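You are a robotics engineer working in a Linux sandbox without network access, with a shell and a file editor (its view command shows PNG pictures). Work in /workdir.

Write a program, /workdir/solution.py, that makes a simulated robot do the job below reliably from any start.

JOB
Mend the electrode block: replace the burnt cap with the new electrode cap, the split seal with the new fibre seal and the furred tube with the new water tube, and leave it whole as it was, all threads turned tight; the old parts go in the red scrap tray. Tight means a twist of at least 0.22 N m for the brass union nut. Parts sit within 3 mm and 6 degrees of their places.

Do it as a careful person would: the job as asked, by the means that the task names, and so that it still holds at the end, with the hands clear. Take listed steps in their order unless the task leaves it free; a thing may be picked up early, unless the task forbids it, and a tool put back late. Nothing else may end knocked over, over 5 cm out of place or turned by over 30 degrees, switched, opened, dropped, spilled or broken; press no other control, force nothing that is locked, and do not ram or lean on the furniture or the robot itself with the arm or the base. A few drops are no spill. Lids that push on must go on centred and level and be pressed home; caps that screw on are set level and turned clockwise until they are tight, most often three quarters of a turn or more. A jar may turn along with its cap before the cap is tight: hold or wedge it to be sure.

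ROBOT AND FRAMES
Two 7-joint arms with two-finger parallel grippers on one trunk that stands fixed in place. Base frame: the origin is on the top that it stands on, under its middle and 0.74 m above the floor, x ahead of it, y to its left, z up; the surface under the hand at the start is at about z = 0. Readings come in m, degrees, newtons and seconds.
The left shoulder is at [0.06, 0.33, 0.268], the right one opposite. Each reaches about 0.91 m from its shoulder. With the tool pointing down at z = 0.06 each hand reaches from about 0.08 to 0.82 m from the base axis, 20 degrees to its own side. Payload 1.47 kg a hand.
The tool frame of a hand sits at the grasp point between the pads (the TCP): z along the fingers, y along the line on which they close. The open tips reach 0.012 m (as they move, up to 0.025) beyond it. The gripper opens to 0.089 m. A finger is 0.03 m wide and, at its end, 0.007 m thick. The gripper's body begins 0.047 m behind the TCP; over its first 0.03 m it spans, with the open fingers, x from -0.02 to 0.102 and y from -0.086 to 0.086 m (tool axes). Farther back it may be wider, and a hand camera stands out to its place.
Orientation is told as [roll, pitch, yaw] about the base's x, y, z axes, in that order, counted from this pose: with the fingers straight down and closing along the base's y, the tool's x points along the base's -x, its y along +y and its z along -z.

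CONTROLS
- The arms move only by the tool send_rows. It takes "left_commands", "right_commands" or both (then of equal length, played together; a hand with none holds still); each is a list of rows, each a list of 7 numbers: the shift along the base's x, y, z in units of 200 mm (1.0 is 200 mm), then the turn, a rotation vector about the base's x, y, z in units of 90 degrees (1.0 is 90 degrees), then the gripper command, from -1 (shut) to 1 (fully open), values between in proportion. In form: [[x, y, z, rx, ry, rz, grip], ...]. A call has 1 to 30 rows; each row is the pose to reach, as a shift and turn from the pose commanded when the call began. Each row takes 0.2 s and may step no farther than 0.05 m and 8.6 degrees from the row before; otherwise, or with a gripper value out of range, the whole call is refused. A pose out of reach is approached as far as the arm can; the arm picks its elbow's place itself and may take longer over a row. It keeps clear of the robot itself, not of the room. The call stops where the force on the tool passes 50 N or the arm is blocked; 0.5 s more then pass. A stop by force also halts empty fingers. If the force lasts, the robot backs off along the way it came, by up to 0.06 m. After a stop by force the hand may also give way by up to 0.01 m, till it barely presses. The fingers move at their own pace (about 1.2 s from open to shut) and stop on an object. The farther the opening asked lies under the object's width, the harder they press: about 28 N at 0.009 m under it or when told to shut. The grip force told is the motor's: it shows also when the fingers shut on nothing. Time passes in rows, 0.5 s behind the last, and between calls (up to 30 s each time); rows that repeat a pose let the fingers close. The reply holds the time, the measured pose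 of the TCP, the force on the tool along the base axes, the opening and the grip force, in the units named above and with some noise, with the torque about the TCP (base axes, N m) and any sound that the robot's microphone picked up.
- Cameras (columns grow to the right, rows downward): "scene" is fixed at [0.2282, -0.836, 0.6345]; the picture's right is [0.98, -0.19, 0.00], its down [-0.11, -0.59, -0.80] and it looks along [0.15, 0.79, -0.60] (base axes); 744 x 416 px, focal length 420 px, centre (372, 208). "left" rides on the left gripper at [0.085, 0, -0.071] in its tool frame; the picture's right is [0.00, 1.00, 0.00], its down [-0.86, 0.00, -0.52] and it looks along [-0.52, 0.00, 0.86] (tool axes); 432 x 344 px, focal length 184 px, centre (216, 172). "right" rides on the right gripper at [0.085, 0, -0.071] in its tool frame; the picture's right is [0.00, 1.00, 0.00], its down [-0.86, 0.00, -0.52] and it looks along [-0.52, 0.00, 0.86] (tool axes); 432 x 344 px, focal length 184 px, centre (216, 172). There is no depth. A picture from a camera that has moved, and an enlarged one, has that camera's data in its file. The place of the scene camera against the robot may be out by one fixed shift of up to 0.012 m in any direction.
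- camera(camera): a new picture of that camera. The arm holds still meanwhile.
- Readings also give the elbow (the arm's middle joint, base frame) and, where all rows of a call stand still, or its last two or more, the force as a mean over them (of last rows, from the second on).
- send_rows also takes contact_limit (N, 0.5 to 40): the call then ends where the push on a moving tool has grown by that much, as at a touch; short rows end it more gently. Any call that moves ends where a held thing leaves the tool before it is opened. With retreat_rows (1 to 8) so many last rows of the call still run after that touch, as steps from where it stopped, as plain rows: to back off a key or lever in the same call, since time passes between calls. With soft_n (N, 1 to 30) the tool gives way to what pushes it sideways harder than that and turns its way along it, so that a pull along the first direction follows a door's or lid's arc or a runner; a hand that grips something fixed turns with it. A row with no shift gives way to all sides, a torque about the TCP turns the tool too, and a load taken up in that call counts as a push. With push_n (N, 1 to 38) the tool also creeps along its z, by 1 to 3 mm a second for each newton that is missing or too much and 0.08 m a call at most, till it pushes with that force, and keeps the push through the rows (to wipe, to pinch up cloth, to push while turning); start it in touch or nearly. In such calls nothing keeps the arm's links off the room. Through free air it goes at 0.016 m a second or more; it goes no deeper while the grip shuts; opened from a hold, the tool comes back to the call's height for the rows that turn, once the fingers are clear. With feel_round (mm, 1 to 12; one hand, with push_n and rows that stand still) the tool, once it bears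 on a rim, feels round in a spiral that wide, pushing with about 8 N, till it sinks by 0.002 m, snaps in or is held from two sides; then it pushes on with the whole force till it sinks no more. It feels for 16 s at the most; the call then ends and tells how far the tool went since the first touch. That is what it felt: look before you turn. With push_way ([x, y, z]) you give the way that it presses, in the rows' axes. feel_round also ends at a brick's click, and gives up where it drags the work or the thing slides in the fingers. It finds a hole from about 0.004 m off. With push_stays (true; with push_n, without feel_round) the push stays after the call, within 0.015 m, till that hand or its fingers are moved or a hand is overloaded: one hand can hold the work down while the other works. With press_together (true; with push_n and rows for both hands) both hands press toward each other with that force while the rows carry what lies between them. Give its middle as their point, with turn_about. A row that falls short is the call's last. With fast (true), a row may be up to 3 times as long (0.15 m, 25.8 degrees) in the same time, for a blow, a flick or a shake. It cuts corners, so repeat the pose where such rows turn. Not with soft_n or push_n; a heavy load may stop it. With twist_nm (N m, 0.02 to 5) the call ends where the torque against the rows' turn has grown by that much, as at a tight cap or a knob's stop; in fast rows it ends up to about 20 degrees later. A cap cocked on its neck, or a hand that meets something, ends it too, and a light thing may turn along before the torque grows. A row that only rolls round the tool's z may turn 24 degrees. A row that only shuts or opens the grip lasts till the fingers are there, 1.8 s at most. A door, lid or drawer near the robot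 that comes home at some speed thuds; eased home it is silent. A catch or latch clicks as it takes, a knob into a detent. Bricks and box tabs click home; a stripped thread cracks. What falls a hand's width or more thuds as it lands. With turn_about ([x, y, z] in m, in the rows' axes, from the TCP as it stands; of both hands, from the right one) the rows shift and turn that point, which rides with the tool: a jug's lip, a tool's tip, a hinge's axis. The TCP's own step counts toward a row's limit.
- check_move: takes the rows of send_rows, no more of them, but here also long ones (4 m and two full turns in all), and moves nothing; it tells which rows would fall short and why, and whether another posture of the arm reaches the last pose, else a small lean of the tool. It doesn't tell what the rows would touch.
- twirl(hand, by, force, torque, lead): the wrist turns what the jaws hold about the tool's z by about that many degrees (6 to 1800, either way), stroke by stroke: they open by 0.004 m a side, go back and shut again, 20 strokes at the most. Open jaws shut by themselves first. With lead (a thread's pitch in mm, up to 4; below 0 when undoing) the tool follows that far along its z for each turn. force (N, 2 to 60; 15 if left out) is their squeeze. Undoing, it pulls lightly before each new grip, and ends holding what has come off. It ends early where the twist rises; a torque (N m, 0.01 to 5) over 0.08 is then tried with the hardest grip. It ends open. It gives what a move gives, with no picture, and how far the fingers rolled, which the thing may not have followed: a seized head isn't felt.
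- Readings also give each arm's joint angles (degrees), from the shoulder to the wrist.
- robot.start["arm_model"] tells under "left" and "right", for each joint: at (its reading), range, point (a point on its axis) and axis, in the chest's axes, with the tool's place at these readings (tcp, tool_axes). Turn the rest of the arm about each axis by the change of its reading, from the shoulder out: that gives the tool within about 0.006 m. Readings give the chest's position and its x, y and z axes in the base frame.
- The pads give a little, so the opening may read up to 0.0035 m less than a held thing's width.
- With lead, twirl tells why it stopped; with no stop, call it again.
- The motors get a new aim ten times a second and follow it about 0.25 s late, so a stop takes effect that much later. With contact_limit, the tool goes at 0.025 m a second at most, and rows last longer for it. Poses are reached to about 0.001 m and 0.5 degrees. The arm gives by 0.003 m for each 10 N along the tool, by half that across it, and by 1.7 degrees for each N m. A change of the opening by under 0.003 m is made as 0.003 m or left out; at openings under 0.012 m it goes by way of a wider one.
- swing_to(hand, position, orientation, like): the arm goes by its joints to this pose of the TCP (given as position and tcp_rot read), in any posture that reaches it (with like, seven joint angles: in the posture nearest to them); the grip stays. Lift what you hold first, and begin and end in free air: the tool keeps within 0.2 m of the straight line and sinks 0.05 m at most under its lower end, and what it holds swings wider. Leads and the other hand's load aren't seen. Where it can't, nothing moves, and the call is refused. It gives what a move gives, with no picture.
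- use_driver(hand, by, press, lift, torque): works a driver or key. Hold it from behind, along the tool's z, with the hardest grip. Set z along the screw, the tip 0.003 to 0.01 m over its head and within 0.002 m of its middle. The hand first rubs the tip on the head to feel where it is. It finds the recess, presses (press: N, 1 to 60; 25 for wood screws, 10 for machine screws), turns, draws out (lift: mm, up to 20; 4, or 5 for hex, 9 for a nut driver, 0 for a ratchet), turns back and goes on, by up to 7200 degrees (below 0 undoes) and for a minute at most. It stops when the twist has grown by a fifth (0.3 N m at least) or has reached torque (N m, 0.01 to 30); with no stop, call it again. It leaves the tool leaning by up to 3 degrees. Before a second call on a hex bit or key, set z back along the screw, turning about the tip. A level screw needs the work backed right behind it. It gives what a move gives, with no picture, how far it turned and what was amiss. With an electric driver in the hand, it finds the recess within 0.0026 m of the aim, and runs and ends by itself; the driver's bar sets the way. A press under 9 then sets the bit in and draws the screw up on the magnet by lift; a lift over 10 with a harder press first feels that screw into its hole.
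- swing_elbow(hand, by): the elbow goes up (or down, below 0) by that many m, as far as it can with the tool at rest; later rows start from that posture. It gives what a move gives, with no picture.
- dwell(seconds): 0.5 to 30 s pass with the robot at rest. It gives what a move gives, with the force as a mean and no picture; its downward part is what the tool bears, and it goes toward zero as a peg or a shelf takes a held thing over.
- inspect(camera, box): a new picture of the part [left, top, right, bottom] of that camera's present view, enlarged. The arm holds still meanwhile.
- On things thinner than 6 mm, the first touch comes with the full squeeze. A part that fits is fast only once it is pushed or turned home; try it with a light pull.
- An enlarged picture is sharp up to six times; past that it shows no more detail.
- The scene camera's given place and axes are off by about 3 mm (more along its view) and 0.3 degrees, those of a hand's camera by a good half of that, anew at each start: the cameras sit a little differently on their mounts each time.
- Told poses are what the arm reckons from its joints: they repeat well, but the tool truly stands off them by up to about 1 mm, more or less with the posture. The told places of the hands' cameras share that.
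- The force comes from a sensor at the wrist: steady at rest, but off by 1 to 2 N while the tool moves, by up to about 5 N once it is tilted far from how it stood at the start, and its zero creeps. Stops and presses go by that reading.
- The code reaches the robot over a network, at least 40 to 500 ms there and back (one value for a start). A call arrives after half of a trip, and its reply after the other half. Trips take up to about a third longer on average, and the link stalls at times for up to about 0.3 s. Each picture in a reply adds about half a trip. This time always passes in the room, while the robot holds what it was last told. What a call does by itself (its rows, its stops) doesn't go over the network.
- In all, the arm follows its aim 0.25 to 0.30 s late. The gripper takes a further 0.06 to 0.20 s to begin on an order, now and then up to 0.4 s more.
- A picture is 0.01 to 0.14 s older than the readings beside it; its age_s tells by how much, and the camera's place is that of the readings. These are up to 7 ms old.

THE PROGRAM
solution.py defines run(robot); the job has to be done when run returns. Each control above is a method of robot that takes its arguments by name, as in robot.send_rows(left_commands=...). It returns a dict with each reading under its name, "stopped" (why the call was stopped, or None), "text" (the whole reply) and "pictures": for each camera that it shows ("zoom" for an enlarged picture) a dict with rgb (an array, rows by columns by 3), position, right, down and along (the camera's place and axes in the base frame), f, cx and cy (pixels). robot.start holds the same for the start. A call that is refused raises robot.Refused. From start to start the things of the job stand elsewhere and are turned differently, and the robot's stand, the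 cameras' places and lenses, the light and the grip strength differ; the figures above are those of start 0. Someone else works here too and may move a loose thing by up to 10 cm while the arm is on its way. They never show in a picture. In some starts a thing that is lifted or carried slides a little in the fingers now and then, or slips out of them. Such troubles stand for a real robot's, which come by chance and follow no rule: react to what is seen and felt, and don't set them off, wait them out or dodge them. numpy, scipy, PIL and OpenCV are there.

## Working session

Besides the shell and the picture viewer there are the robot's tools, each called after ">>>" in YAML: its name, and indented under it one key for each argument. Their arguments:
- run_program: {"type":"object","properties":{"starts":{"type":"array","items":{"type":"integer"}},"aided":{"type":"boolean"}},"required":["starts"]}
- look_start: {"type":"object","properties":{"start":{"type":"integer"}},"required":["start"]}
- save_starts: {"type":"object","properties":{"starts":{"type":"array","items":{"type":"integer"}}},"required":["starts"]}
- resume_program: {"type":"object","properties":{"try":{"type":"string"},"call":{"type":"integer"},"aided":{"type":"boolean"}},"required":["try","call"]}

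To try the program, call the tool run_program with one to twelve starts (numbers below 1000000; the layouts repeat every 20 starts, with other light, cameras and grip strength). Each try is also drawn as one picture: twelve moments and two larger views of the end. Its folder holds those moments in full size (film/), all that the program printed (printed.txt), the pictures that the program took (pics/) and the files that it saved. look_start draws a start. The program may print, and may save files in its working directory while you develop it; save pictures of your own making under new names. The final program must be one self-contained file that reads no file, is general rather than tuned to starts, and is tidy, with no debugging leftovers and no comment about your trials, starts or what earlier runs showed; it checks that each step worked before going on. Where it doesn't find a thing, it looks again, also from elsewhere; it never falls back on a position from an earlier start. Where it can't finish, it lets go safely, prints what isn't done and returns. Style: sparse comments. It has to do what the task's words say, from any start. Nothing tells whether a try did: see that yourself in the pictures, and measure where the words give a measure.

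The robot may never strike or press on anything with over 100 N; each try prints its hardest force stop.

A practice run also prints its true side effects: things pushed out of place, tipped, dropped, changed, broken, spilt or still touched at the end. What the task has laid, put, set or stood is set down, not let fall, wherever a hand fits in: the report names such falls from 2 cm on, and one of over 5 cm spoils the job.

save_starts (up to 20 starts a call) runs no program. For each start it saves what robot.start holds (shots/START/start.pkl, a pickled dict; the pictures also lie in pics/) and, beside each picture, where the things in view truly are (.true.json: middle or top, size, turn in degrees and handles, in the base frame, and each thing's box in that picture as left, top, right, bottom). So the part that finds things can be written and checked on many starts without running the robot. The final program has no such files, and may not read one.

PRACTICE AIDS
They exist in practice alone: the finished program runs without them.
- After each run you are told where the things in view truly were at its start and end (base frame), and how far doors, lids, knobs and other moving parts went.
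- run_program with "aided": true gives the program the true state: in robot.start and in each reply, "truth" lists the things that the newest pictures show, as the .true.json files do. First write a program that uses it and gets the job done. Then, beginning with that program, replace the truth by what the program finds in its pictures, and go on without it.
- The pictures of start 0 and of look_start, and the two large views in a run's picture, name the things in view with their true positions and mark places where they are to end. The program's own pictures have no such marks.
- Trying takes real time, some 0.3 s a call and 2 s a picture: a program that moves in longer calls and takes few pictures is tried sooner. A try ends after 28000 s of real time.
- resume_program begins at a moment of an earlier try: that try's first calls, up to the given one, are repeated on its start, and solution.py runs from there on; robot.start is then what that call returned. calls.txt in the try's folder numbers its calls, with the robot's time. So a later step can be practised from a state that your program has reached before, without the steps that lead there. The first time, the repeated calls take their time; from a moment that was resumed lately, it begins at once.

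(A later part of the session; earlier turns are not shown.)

```bash
cd /workdir && cat build.sh && wc -l src/*.py
```

```text
#!/bin/sh
# build.sh [dev]: joins the parts into solution.py
cd /workdir
if [ "$1" = dev ]; then cat src/p1_arm.py src/p2_fit.py src/p2_shapes.py src/p3_find.py src/p4_work.py src/p5_job.py $2 src/dev_hook.py > solution.py
else cat src/p1_arm.py src/p2_fit.py src/p2_shapes.py src/p3_find.py src/p4_work.py src/p5_job.py | grep -v '# dev$' > solution.py; fi
python -m pyflakes solution.py 2>/dev/null || python -m py_compile solution.py
  148 src/aided_job.py
   91 src/dev_base.py
   48 src/dev_hook.py
    9 src/dev_resume.py
  334 src/p1_arm.py
  243 src/p2_fit.py
   27 src/p2_shapes.py
  243 src/p3_find.py
  372 src/p4_work.py
  239 src/p5_job.py
 1754 total
```

```bash
cd /workdir && cat src/p1_arm.py src/p2_fit.py
```

```text
"""Mends the electrode block: a new cap on socket 1, a new seal in 2 and a new tube in 3."""
from collections import namedtuple
from contextlib import suppress
from copy import copy
from itertools import chain, combinations, product, repeat

import cv2
import numpy as np
from scipy import ndimage
from scipy.spatial.transform import Rotation

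UP = np.array([0.0, 0.0, 1.0])
DOWN = np.diag([-1.0, 1.0, -1.0])
STILL = np.zeros(3), np.zeros(3)
FULL_OPENING = 0.0888
CAMERA_CORNER = np.array([0.102, 0.0, -0.047])
NEAR, FAR = 0.225, 0.675

Blob = namedtuple("Blob", "middle length width heading")
Fit = namedtuple("Fit", "origin axis quality")


class Trouble(Exception):
    """A step did not work."""


class Unreachable(Trouble):
    """The arm cannot get to a pose."""


class Slipped(Trouble):
    """The fingers have lost their hold on the part."""


def unit(v):
    return v / np.linalg.norm(v, axis=-1, keepdims=True)


def wrap(degrees):
    return (degrees + 180) % 360 - 180


def heading(degrees):
    return np.array([np.cos(np.radians(degrees)), np.sin(np.radians(degrees)), 0.0])


def bearing(v):
    return np.degrees(np.arctan2(v[1], v[0]))


def at_height(p, z):
    return np.array([p[0], p[1], z])


def apart(a, b):
    return np.linalg.norm(np.asarray(a)[..., :2] - np.asarray(b)[..., :2], axis=-1)


def turned(vector):
    return Rotation.from_rotvec(vector).as_matrix()


def aligning(a, b):
    """The least turn that takes one direction into another."""
    normal = np.cross(a, b)
    return turned(normal * np.arctan2(np.linalg.norm(normal), a @ b) / max(np.linalg.norm(normal), 1e-9))


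def attitude(yaw, pitch=0.0, roll=0.0):
    return Rotation.from_euler("xyz", [roll, pitch, yaw], degrees=True).as_matrix() @ DOWN


def angles(R):
    """Yaw, pitch and roll of a tool attitude."""
    return Rotation.from_matrix(R @ DOWN.T).as_euler("xyz", degrees=True)[::-1]


def tip_reach(opening):
    """How far the fingertips stand beyond the TCP."""
    return np.interp(opening, [0, 0.008, 0.02, 0.03, 0.038, 0.046, 0.06, 0.075, FULL_OPENING],
                     [0.0244, 0.0252, 0.0254, 0.0252, 0.0244, 0.0235, 0.021, 0.0174, 0.0127])


class Arm:
    def __init__(self, robot, side):
        self.robot, self.side = robot, side
        self.sign = 1 if side == "left" else -1
        self.model = {k: np.array(v, float) for k, v in robot.start["arm_model"][side].items()}
        self.chest = np.array(robot.start["chest position"])
        self.shoulder = self.model["point"][0] + self.chest
        self.opening = FULL_OPENING
        self.held, self.grasp = None, None
        self.mount, self.sounds = np.zeros(6), []
        self.read(robot.start)
        self.first_view = View(robot.start["pictures"][side], self)

    def read(self, reply):
        def value(name):
            return np.array(reply[f"{self.side}_{name}"], float)
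        self.p, self.R = value("position"), attitude(*value("tcp_rot")[::-1])
        self.force, self.torque = value("wrist_force"), value("wrist_torque")
        self.width, self.squeeze = float(value("gripper_width")), float(value("grip_force"))
        self.joints, self.elbow = value("joint angles"), value("elbow")
        self.stop = reply["stopped"] or ""
        self.sounds += [line for line in reply["text"].splitlines() if line.startswith("heard")]

    def call(self, control, **arguments):
        try:
            self.read(getattr(self.robot, control)(**arguments))
        except self.robot.Refused as refusal:
            raise Unreachable(f"the {self.side} arm refused a move ({refusal})") from None
        if self.held and ("left the tool" in self.stop or not self.grips(self.held)):
            part, self.held = self.held, None
            raise Slipped(f"the {part.name} slipped")

    def grips(self, part):
        return self.squeeze > 2 and -0.005 < self.width - part.width < 0.002

    def azimuth(self, p):
        return bearing(p - self.shoulder)

    def radius(self, p):
        return apart(p, self.shoulder)

    def reaches(self, p):
        """Whether the hand gets there without meeting the other arm's base."""
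        return (self.radius(p) < FAR + 0.06) & (apart(p, self.shoulder * [1, -1, 1]) > 0.27)

    def wrist(self, p, yaw):
        """The last joint's angle for this yaw, with the elbow up; its range ends at 175 degrees."""
        return wrap(180 + self.sign * (yaw - self.azimuth(p)))

    def wound(self):
        """The present wrist angle, which can pass 180 degrees when the elbow gives way."""
        return self.joints[6] + wrap(self.wrist(self.p, angles(self.R)[0]) - self.joints[6])

    def yaw(self, p, wrist):
        return self.azimuth(p) + self.sign * (wrist - 180)

    def straighten(self, within=0.1):
        """Raises an elbow that has wandered to one side, where it would meet the trunk."""
        if abs((self.elbow - self.shoulder) @ heading(self.azimuth(self.p) + 90)) > within:
            self.call("swing_elbow", hand=self.side, by=0.2)

    def forward(self, joints):
        R, shift, axes, points = np.eye(3), np.zeros(3), [], []
        for axis, point, angle in zip(self.model["axis"], self.model["point"], np.radians(joints - self.model["at"])):
            axes.append(R @ axis)
            points.append(R @ point + shift)
            step = turned(unit(axis) * angle)
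            shift, R = shift + R @ (point - step @ point), R @ step
        p = R @ self.model["tcp"] + shift
        jacobian = np.vstack([np.cross(axes, p - np.array(points)).T, np.transpose(axes)])
        return p + self.chest, R @ self.model["tool_axes"].T, jacobian, points + self.chest

    def posture(self, p, R):
        """Joint angles with the elbow up, or None where these do not reach the pose."""
        joints = np.array([-self.sign * self.azimuth(p), 0, 0, 120, 0, 60, self.wrist(p, angles(R)[0])])
        free = [0, 1, 3, 4, 5, 6]
        for _ in range(60):
            here, axes, J, _ = self.forward(joints)
            error = np.r_[p - here, Rotation.from_matrix(R @ axes.T).as_rotvec()]
            if np.linalg.norm(error) < 2e-4:
                joints[6] = wrap(joints[6])
                low, high = self.model["range"].T
                return joints if np.all((joints > low + 1) & (joints < high - 1)) else None
            J = J[:, free]
            joints[free] += np.clip(np.degrees(J.T @ np.linalg.solve(J @ J.T + 1e-4 * np.eye(6), error)), -15, 15)
        return None

    def limbs(self, p, R):
        """Balls round the wrist and the forearm, or None where the pose strains the arm."""
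        joints = self.posture(p, R)
        if joints is None or abs(joints[4]) > 90 or joints[5] < 30 or abs(joints[6]) > 165:
            return None
        elbow, wrist = self.forward(joints)[3][3:5]
        if apart(wrist, self.shoulder * [[1, 1, 1], [1, -1, 1]]).min() < 0.16:
            return None
        return [np.r_[wrist + (elbow - wrist) * t, 0.065] for t in (0, 0.2, 0.4)]

    def swing(self, p, R):
        """Goes by the joints to a pose high over the bench, in stages if it is far round, and ends with the elbow up."""
        if self.p[2] < 0.2:
            self.move(at_height(self.aloft(self.p), 0.22))
        poses = self.arc((self.p, self.R), (p, R))
        stages = int(abs(self.azimuth(p) - self.azimuth(self.p)) / 100) + 1
        for stage in range(1, stages + 1):
            p, R = poses[len(poses) * stage // stages - 1]
            like = self.posture(p, R)
            options = {} if like is None else {"like": like.tolist()}
            self.call("swing_to", hand=self.side, position=p.tolist(), orientation=angles(R)[::-1].tolist(), **options)

    def send(self, steps, **options):
        """Plays (shift in m, turn in degrees) steps, each counted from the present pose."""
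        grip = float(np.clip(2 * self.opening / FULL_OPENING - 1, -1, 1))
        rows = [[*map(float, np.divide(shift, 0.2)), *map(float, np.divide(turn, 90)), grip] for shift, turn in steps]
        self.call("send_rows", **{f"{self.side}_commands": rows}, **options)
        return bool(self.stop)

    def follow(self, poses, **options):
        """Runs through the poses and tells whether something stopped the arm."""
        for first in range(0, len(poses), 30):
            steps = [(p - self.p, Rotation.from_matrix(R @ self.R.T).as_rotvec(degrees=True))
                     for p, R in poses[first:first + 30]]
            if self.send(steps, **options):
                return True
        return False

    def line(self, start, end, step):
        (p0, R0), (p1, R1) = start, end
        turn = Rotation.from_matrix(R1 @ R0.T).as_rotvec()
        count = int(max(1, np.ceil(np.linalg.norm(p1 - p0) / step), np.ceil(np.degrees(np.linalg.norm(turn)) / 8)))
        return [(p0 + (p1 - p0) * t, turned(turn * t) @ R0) for t in np.arange(1, count + 1) / count]

    def move(self, p, R=None, step=0.03, **options):
        return self.follow(self.line((self.p, self.R), (p, self.R if R is None else R), step), **options)

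    def arc(self, start, end):
        """Poses round the shoulder that keep the last joint within its range."""
        def polar(p, R):
            yaw, pitch, roll = angles(R)
            return np.array([self.azimuth(p), self.radius(p), p[2], self.wrist(p, yaw), pitch, roll])

        def pose(v):
            p = at_height(self.shoulder + v[1] * heading(v[0]), v[2])
            return p, attitude(self.yaw(p, v[3]), v[4], v[5])
        a, b = polar(*start), polar(*end)
        a[3] = self.wound() + wrap(a[3] - self.wound())
        d = b - a
        length = np.linalg.norm([np.radians(d[0]) * max(a[1], b[1]), d[1], d[2]])
        turn = np.linalg.norm([d[0] + self.sign * d[3], d[4], d[5]])
        count = int(max(1, np.ceil(length / 0.04), np.ceil(turn / 8)))
        return [pose(a + d * t) for t in np.arange(1, count + 1) / count]

    def lean(self, p):
        """The tilt that lets the tool reach a point close to its own base or far from it."""
        degrees = np.interp(self.radius(p), [0.09, NEAR, FAR, 0.82], [30, 0, 0, -30])
        return turned(heading(self.azimuth(p) + 90) * np.radians(degrees))

    def aloft(self, p):
        """The point over p from which the hand and its load pass above everything."""
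        hang = max(self.rest()[0][2] if self.held else 0.0, -self.R[2] @ CAMERA_CORNER, 0.026)
        radius = np.clip(self.radius(p), NEAR - 0.025, FAR + 0.01)
        return at_height(self.shoulder + radius * heading(self.azimuth(p)), max(p[2], 0.152 + hang))

    def rest(self):
        """In the tool's frame: the point under the held part as it is to be set down, and the way that is then up.

        Where the camera would meet the table first, the part is left tilted a little and rights itself.
        """
        (origin, axis), shape = self.grasp, self.held.shape
        up = axis if axis[2] < -0.5 else -axis if axis[2] > 0.9 else unit(axis * axis[2] - UP)
        while True:
            foot = origin + axis * shape.high / 2 - up * shape.depth(aligning(up, UP) @ axis)
            if (CAMERA_CORNER - foot) @ up > 0.006:
                return foot, up
            up = unit(up - 0.03 * UP)

    def travel(self, p, R):
        """Goes to the pose over the top of everything."""
        here, rise, over = (self.p, self.R), (self.aloft(self.p), self.R), (self.aloft(p), R)
        if apart(p, self.p) < 0.02 and self.askew(R) < 17:
            stopped = self.move(p, R, 0.025)
        elif self.joints[5] < 0 or not self.held and self.p[2] > 0.25 and abs(self.azimuth(p) - self.azimuth(self.p)) > 45:
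            stopped = self.swing_down(p, R)
        else:
            self.straighten()
            stopped = self.follow(self.line(here, rise, 0.025) + self.arc(rise, over) + self.line(over, (p, R), 0.03))
        if not stopped and not self.at(p, R) and np.linalg.norm(self.p - p) < 0.015:
            stopped = self.move(p, R)
        if not stopped and not self.at(p, R):
            log('NOTE', 'short', self.p * 1000, p * 1000, self.joints)  # dev
            stopped = self.swing_down(p, R)
        if stopped or not self.at(p, R):
            raise Unreachable(f"the {self.side} arm did not get to {np.round(p, 3)}")
        self.straighten()

    def swing_down(self, p, R):
        over = self.aloft(p)
        self.swing(over + UP * max(0.23 - over[2], 0.04 if self.held else 0), R)
        return self.follow(self.line((self.p, self.R), (over, R), 0.03) + self.line((over, R), (p, R), 0.03))

    def at(self, p, R):
        return np.linalg.norm(self.p - p) < 0.006 and self.askew(R) < 3

    def askew(self, R):
        return np.degrees(Rotation.from_matrix(R @ self.R.T).magnitude())

    def settle(self, target, R, point=(0, 0, 0), within=0.0005):
        """Brings a point of the tool exactly to the target."""
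        for _ in range(4):
            aim = R if self.askew(R) > 0.7 else self.R
            if aim is self.R and np.abs(target - self.p - aim @ point).max() < within:
                return
            self.move(target - aim @ point, aim)

    def feel(self, shift, limit=3.0, step=0.003):
        """Moves until something is touched and tells whether it was."""
        return self.move(self.p + shift, step=step, contact_limit=limit)

    def press(self, force, rows=8, **options):
        self.send([STILL] * rows, push_n=force, push_way=[0, 0, -1], **options)

    def roll(self, degrees, rise=0.0, opening=None, **options):
        """Turns the tool about its own axis, counter-clockwise seen from above, once the jaws are set."""
        count, back = int(abs(degrees) / 23) + 1, -self.R[:, 2]
        steps = [(back * rise * t, back * degrees * t) for t in np.arange(1, count + 1) / count]
        if opening is not None:
            self.opening, steps = opening, [STILL] + steps
        return self.send(steps, **options)

    def roll_to(self, wrist, **options):
        return self.roll(self.sign * (wrist - self.wound()), **options)

    def idle_twist(self):
        self.call("dwell", seconds=0.5)
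        return self.torque[2]

    def jaws(self, opening):
        self.opening = opening
        self.send([STILL])

    def look(self, point=None, radius=0.03):
        """A wide picture, or an enlarged one of what lies within the radius of a point."""
        if point is None:
            return View(self.robot.camera(camera=self.side)["pictures"][self.side], self, self.first_view.white)
        view = self.first_view
        p, R, _ = view.hand
        point = p + R @ self.R.T @ (point - self.p)
        size = np.array(view.rgb.shape[1::-1])
        half = size * np.clip(view.f * radius / ((point - view.eye) @ view.axes[2]) / size[1], 1 / 12, 1 / 2)
        middle = np.clip(view.project(point), half, size - half)
        box = np.round(np.r_[middle - half, middle + half]).astype(int).tolist()
        return View(self.robot.inspect(camera=self.side, box=box)["pictures"]["zoom"], self, view.white)


BLURS = 0.0005, 0.0003, 0.00018, 0.00012


class Shape:
    """A turned part, or a stack of them, given by counter-clockwise outlines of (radius, height) corners in mm.

    A corner with a third entry draws no edge of its own. Screens only hide what is behind them.
    """
    CELL = 0.0001

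    def __init__(self, outlines, screens=()):
        self.rings = np.array([c for o in outlines for c in o if len(c) == 2 and c[0] > 0]) / 1000
        solids = [np.array([c[:2] for c in o], float) for o in (*outlines, *screens)]
        walls = []
        for outline in solids[:len(outlines)]:
            for a, b in zip(outline, outline[1:]):
                count = round(np.linalg.norm(b - a) / 0.8) or 1
                if b[1] > a[1]:
                    walls += [[*(a + (b - a) * (k + 0.5) / count) / 1000, *unit(b - a)[::-1] * [1, -1]] for k in range(count)]
        self.walls = np.reshape(walls, (-1, 4))
        self.corners = np.vstack(solids) / 1000
        self.low, (self.radius, self.high) = self.corners[:, 1].min(), self.corners.max(axis=0)
        solid = np.zeros((int((self.high - self.low) / self.CELL) + 9, int(self.radius / self.CELL) + 5), np.uint8)
        for s in solids:
            cv2.fillPoly(solid, [np.round((s / 1000 - [0, self.low]) / self.CELL + [0, 4]).astype(np.int32)], 1)
        self.solid = cv2.erode(solid, np.ones((5, 5), np.uint8)).astype(bool)
        cloud = np.random.default_rng(0).uniform([-self.radius, -self.radius, self.low], [self.radius, self.radius, self.high], (1500, 3))
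        self.cloud = cloud[self.inside(cloud)]

    def body(self, origin, axis):
        """Points all through the part."""
        return origin + self.cloud @ aligning(UP, axis + [1e-6, 0, 0]).T

    def depth(self, axis):
        """How far the part reaches below its middle."""
        return axis[2] * self.high / 2 + np.max(self.corners @ [np.hypot(*axis[:2]), -axis[2]])

    def inside(self, local):
        column = np.hypot(local[..., 0], local[..., 1]) / self.CELL
        row = (local[..., 2] - self.low) / self.CELL + 4
        return self.solid[np.clip(np.round(row).astype(int), 0, len(self.solid) - 1),
                          np.clip(np.round(column).astype(int), 0, self.solid.shape[1] - 1)]

    def contour(self, origin, axis, eye):
        """The edge points that can be seen from the eye, each with the normal of its plane of sight."""
        across = eye - origin - (eye - origin) @ axis * axis + 1e-9 * np.cross(axis, [0.6, 0.8, 0.0])
        frame = np.array([unit(across), np.cross(axis, unit(across)), axis])
        eye = frame @ (eye - origin)
        points, normals = [], []
        for r, h in self.rings:
            a = np.linspace(0, 2 * np.pi, max(24, int(2 * np.pi * r / 0.0008)), endpoint=False)
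            ring = np.c_[r * np.cos(a), r * np.sin(a), np.full_like(a, h)]
            points.append(ring)
            normals.append(unit(np.cross(np.c_[-np.sin(a), np.cos(a), 0 * a], eye - ring)))
        r, h, outward, upward = self.walls.T
        cosine = (r - upward / outward * (eye[2] - h)) / eye[0]
        r, h, outward, upward, cosine = (v[np.abs(cosine) < 1] for v in (r, h, outward, upward, cosine))
        for side in (-1, 1):
            out = np.c_[cosine, side * np.sqrt(1 - cosine ** 2), 0 * r]
            points.append(out * r[:, None] + np.outer(h, UP))
            normals.append(out * outward[:, None] + np.outer(upward, UP))
        points, normals = np.vstack(points), np.vstack(normals)
        ray = points[:, None] + unit(eye - points)[:, None] * np.geomspace(0.0003, 0.09, 70)[:, None]
        seen = ~self.inside(ray).any(axis=1)
        return origin + points[seen] @ frame, normals[seen] @ frame


class View:
    """A picture with its camera; that of a hand also knows where the fingers are."""

    def __init__(self, picture, arm=None, white=None):
        self.rgb = picture["rgb"]
        self.eye = np.array(picture["position"], float)
        self.axes = Rotation.from_matrix(np.array([picture[k] for k in ("right", "down", "along")])).as_matrix()
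        self.f, self.centre = picture["f"], np.array([picture["cx"], picture["cy"]]) - 0.5
        self.hand, self.earlier = arm and (arm.p, arm.R, arm.width), None
        if arm:
            self.eye = self.eye + arm.R @ arm.mount[:3]
            self.axes = self.axes @ turned(arm.R @ arm.mount[3:]).T
        self.smooth = cv2.GaussianBlur(self.rgb.astype(np.float32), (0, 0), 0.7)
        self.white = self.table_colour() if white is None else white
        self.hsv = cv2.cvtColor(self.smooth / self.white, cv2.COLOR_RGB2HSV)
        self.tones = self.smooth @ np.array([[0.33, 1.0, 0.45], [0.33, -1.0, 0.45], [0.33, 0.0, -0.9]], np.float32)

    def table_colour(self):
        upper = self.smooth[:len(self.smooth) * 3 // 5].reshape(-1, 3)
        grey = (np.ptp(upper, axis=1) < 0.3 * upper.max(axis=1)) & (upper.max(axis=1) > 50)
        return np.median(upper[grey], axis=0)

    def project(self, points):
        local = (points - self.eye) @ self.axes.T
        return self.centre + self.f * local[..., :2] / np.maximum(local[..., 2:], 1e-4)

    def ground(self, pixels, z):
        """Where the rays through these pixels meet the level plane at z."""
        rays = ((pixels - self.centre) / self.f) @ self.axes[:2] + self.axes[2]
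        return self.eye + rays * ((z - self.eye[2]) / np.minimum(rays[..., 2:], -1e-3))

    def shows(self, points, margin=3):
        pixels = self.project(points)
        shown = np.all((pixels > margin) & (pixels < np.array(self.rgb.shape[1::-1]) - 1 - margin), axis=-1)
        if self.hand:
            p, R, width = self.hand
            local, eye = (points - p) @ R, (self.eye - p) @ R
            for x in (0.015, 0.008, 0.0, -0.015):
                share = (x - eye[0]) / np.minimum(local[..., 0] - eye[0], -1e-6)
                y, z = (eye[k] + share * (local[..., k] - eye[k]) for k in (1, 2))
                back = tip_reach(width) - z
                shown &= ~((share < 1.05) & (back > 0) & (np.abs(y) > width / 2 - 0.0004)
                           & (np.abs(y) < width / 2 + 0.009 + 0.75 * back))
            shown &= (local[..., 2] - eye[2]) > 0.3 * (eye[0] - local[..., 0])
        return shown

    def sample(self, image, pixels):
        pixels = pixels.astype(np.float32)
        return cv2.remap(image, pixels[..., 0], pixels[..., 1], cv2.INTER_LINEAR, borderMode=cv2.BORDER_REPLICATE)

    def share(self, colour, points):
        """How many of the points that can be seen have this colour; glare counts for any bright one."""
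        columns, rows = np.round(self.project(points[self.shows(points)])).astype(int).T
        hsv = self.hsv[rows, columns]
        glare = (self.smooth[rows, columns].max(axis=1) > 230) & (hsv[:, 1] > 0.2) & (colour.value[1] > 1)
        return np.sum(colour(hsv) | glare) / max(len(hsv), 1)

    def changed(self):
        """Where the picture differs from the earlier one from the same place."""
        near = np.ones((3, 3))
        old = self.earlier.smooth * np.median(self.smooth / (self.earlier.smooth + 0.1), axis=(0, 1))
        beyond = np.maximum(self.smooth - cv2.dilate(old, near), cv2.erode(old, near) - self.smooth)
        return beyond.max(axis=2) > 4 + 0.06 * old.mean(axis=2)

    def blobs(self, mask, z):
        """The patches of a mask that lie wholly in the picture, laid onto the level plane at z."""
        found = []
        for outline in cv2.findContours(mask.astype(np.uint8), cv2.RETR_EXTERNAL, cv2.CHAIN_APPROX_NONE)[0]:
            outline = outline[:, 0]
            if outline.min() < 1 or np.any(outline.max(axis=0) > np.array(mask.shape[::-1]) - 2):
                continue
            ground = self.ground(outline, z)
            middle, (a, b), angle = cv2.minAreaRect(ground[:, :2].astype(np.float32))
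            pixel = (ground[0] - self.eye) @ self.axes[2] / self.f
            if apart(middle, self.eye) < 1.6 * (self.eye[2] - z):
                found.append(Blob(at_height(middle, z), max(a, b) + pixel, min(a, b) + pixel, angle + 90 * (a < b)))
        return found

    def edges(self, points, normals, offsets):
        """How strong an edge lies at each offset along each point's normal, from 0 to 1."""
        along = unit(np.cross(normals, points - self.eye))
        lines = points[:, None] + normals[:, None] * offsets[:, None]
        pixel = np.linalg.norm(points.mean(axis=0) - self.eye) / self.f
        profile = np.mean([self.sample(self.tones, self.project(lines + along[:, None] * s * pixel))
                           for s in (-2.4, -1.2, 0, 1.2, 2.4)], axis=0)
        pitch = (offsets[1] - offsets[0]) / pixel
        slope = ndimage.gaussian_filter1d(profile, max(0.8 / pitch, 0.6), axis=1, order=1, mode="nearest") / pitch
        light = ndimage.uniform_filter1d(profile[..., 0], 31, axis=1, mode="nearest")
        return np.linalg.norm(slope, axis=2) / (light + 14)


def freedoms(shifts=(), turns=(), pivot=(0, 0, 0)):
    """Ways in which a thing may be off, each as large as is likely: rows of a shift and a turn about the origin."""
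    return np.array([np.r_[s, 0, 0, 0] for s in shifts] + [np.r_[np.cross(pivot, t), t] for t in turns])


class Sighting:
    """A shape as it is expected in a view; what lies under the floor is hidden."""
    STEP = 0.00008

    def __init__(self, shape, view, origin, axis, ways, floor=-1.0):
        self.shape, self.view, self.origin, self.axis, self.ways, self.floor = shape, view, origin, axis, ways, floor

    def pose(self, amounts):
        shift, turn = np.split(amounts @ self.ways, 2)
        return self.origin + shift + np.cross(turn, self.origin), turned(turn) @ self.axis

    def measure(self, amounts, reach):
        """Edge strengths across the expected contour, and how the contour moves with the amounts."""
        points, normals = self.shape.contour(*self.pose(amounts), self.view.eye)
        shown = self.view.shows(points) & (points[:, 2] > self.floor)
        points, normals = points[shown], normals[shown]
        if len(points) < 20:
            raise Trouble("a part is out of view")
        offsets = np.arange(-reach, reach + 1e-6, self.STEP)
        return self.view.edges(points, normals, offsets), offsets, np.c_[normals, np.cross(points, normals)] @ self.ways.T

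    def likeness(self, amounts, colour):
        """For each row of amounts, how well the shape meets the edges and the colour in the view."""
        view, (shift, turn) = self.view, np.split((amounts @ self.ways)[:, None], 2, axis=2)
        points, normals = self.shape.contour(self.origin, self.axis, view.eye)
        every = len(points) // 90 + 1

        def seen(image, points):
            return view.sample(image, view.project(points + shift + np.cross(turn, points)))
        a, b = (seen(view.tones, points[::every] + normals[::every] * side) for side in (-0.0012, 0.0012))
        contrast = np.linalg.norm(a - b, axis=2) / ((a + b)[..., 0] / 2 + 14)
        tint = colour(seen(view.hsv, self.shape.body(self.origin, self.axis)[:40]))
        return np.mean(contrast / (contrast + 0.12), axis=1) + 0.4 * tint.mean(axis=1)


def search(sighting, span, count):
    """The amounts, within the span and for the first so many ways, at which most edges are met."""
    amounts = np.zeros(len(sighting.ways))
    strength, offsets, moves = sighting.measure(amounts, span * np.sqrt(count) + 0.001)
    sizes = np.abs(moves[:, :count]).max(axis=0)
    strength = strength / (strength + 0.05)
    steps = np.arange(-span, span + 1e-6, max(0.0003, span / (40 if count < 3 else 12)))
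    strength = ndimage.gaussian_filter1d(ndimage.maximum_filter1d(strength, 3, axis=1), 2, axis=1)
    grid = np.stack(np.meshgrid(*[steps] * count), axis=-1).reshape(-1, count) / sizes
    index = np.round((grid @ moves[:, :count].T - offsets[0]) / Sighting.STEP).astype(int)
    scores = strength[np.arange(len(moves)), np.clip(index, 0, len(offsets) - 1)].mean(axis=1)
    amounts[:count] = grid[np.argmax(scores)]
    return amounts


def refine(sightings, amounts, blurs=BLURS):
    """Pulls the contours onto the nearest edges; also gives the share of the contour that lies on edges."""
    for blur in blurs:
        strength, offsets, moves = zip(*(s.measure(amounts, 0.0016) for s in sightings))
        strength, offsets, moves = np.vstack(strength), offsets[0], np.vstack(moves)
        before, here, after = strength[:, :-2], strength[:, 1:-1], strength[:, 2:]
        peaks = (here > before) & (here >= after)
        places = offsets[1:-1] + Sighting.STEP * peaks * (before - after) / np.minimum(2 * (before + after - 2 * here), -1e-9)
        worth = peaks * here ** 2 / (here ** 2 + 0.035 ** 2)
        change = np.zeros_like(amounts)
        for _ in range(12):
            weights = worth * np.exp(-0.5 * ((places - (moves @ change)[:, None]) / blur) ** 2)
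            weights /= weights.sum(axis=1, keepdims=True) + 0.3
            trust = weights.sum(axis=1)
            noise = (4 * blur) ** 2
            change = np.linalg.solve((moves.T * trust) @ moves / noise + np.eye(len(amounts)),
                                     moves.T @ (weights * places).sum(axis=1) / noise - amounts)
        amounts = amounts + change
    return amounts, float(np.mean(trust > 0.4))


def locate(shape, views, origin, axis, floor=-1.0, lift=0.0003):
    """Fits a shape that rests within some millimetres of this pose."""
    ways = freedoms(np.diag([0.01, 0.01, lift]), [0.05 * UP], origin + axis * shape.high / 2)
    sightings = [Sighting(shape, view, origin, axis, ways, floor) for view in views]
    amounts, quality = refine(sightings, np.mean([search(s, 0.008, 2) for s in sightings], axis=0))
    log('locate', sightings[0].pose(amounts)[0] * 1000, 'off', (sightings[0].pose(amounts)[0] - origin) * 1000, 'q', round(quality, 2))  # dev
    return Fit(*sightings[0].pose(amounts), quality)
```

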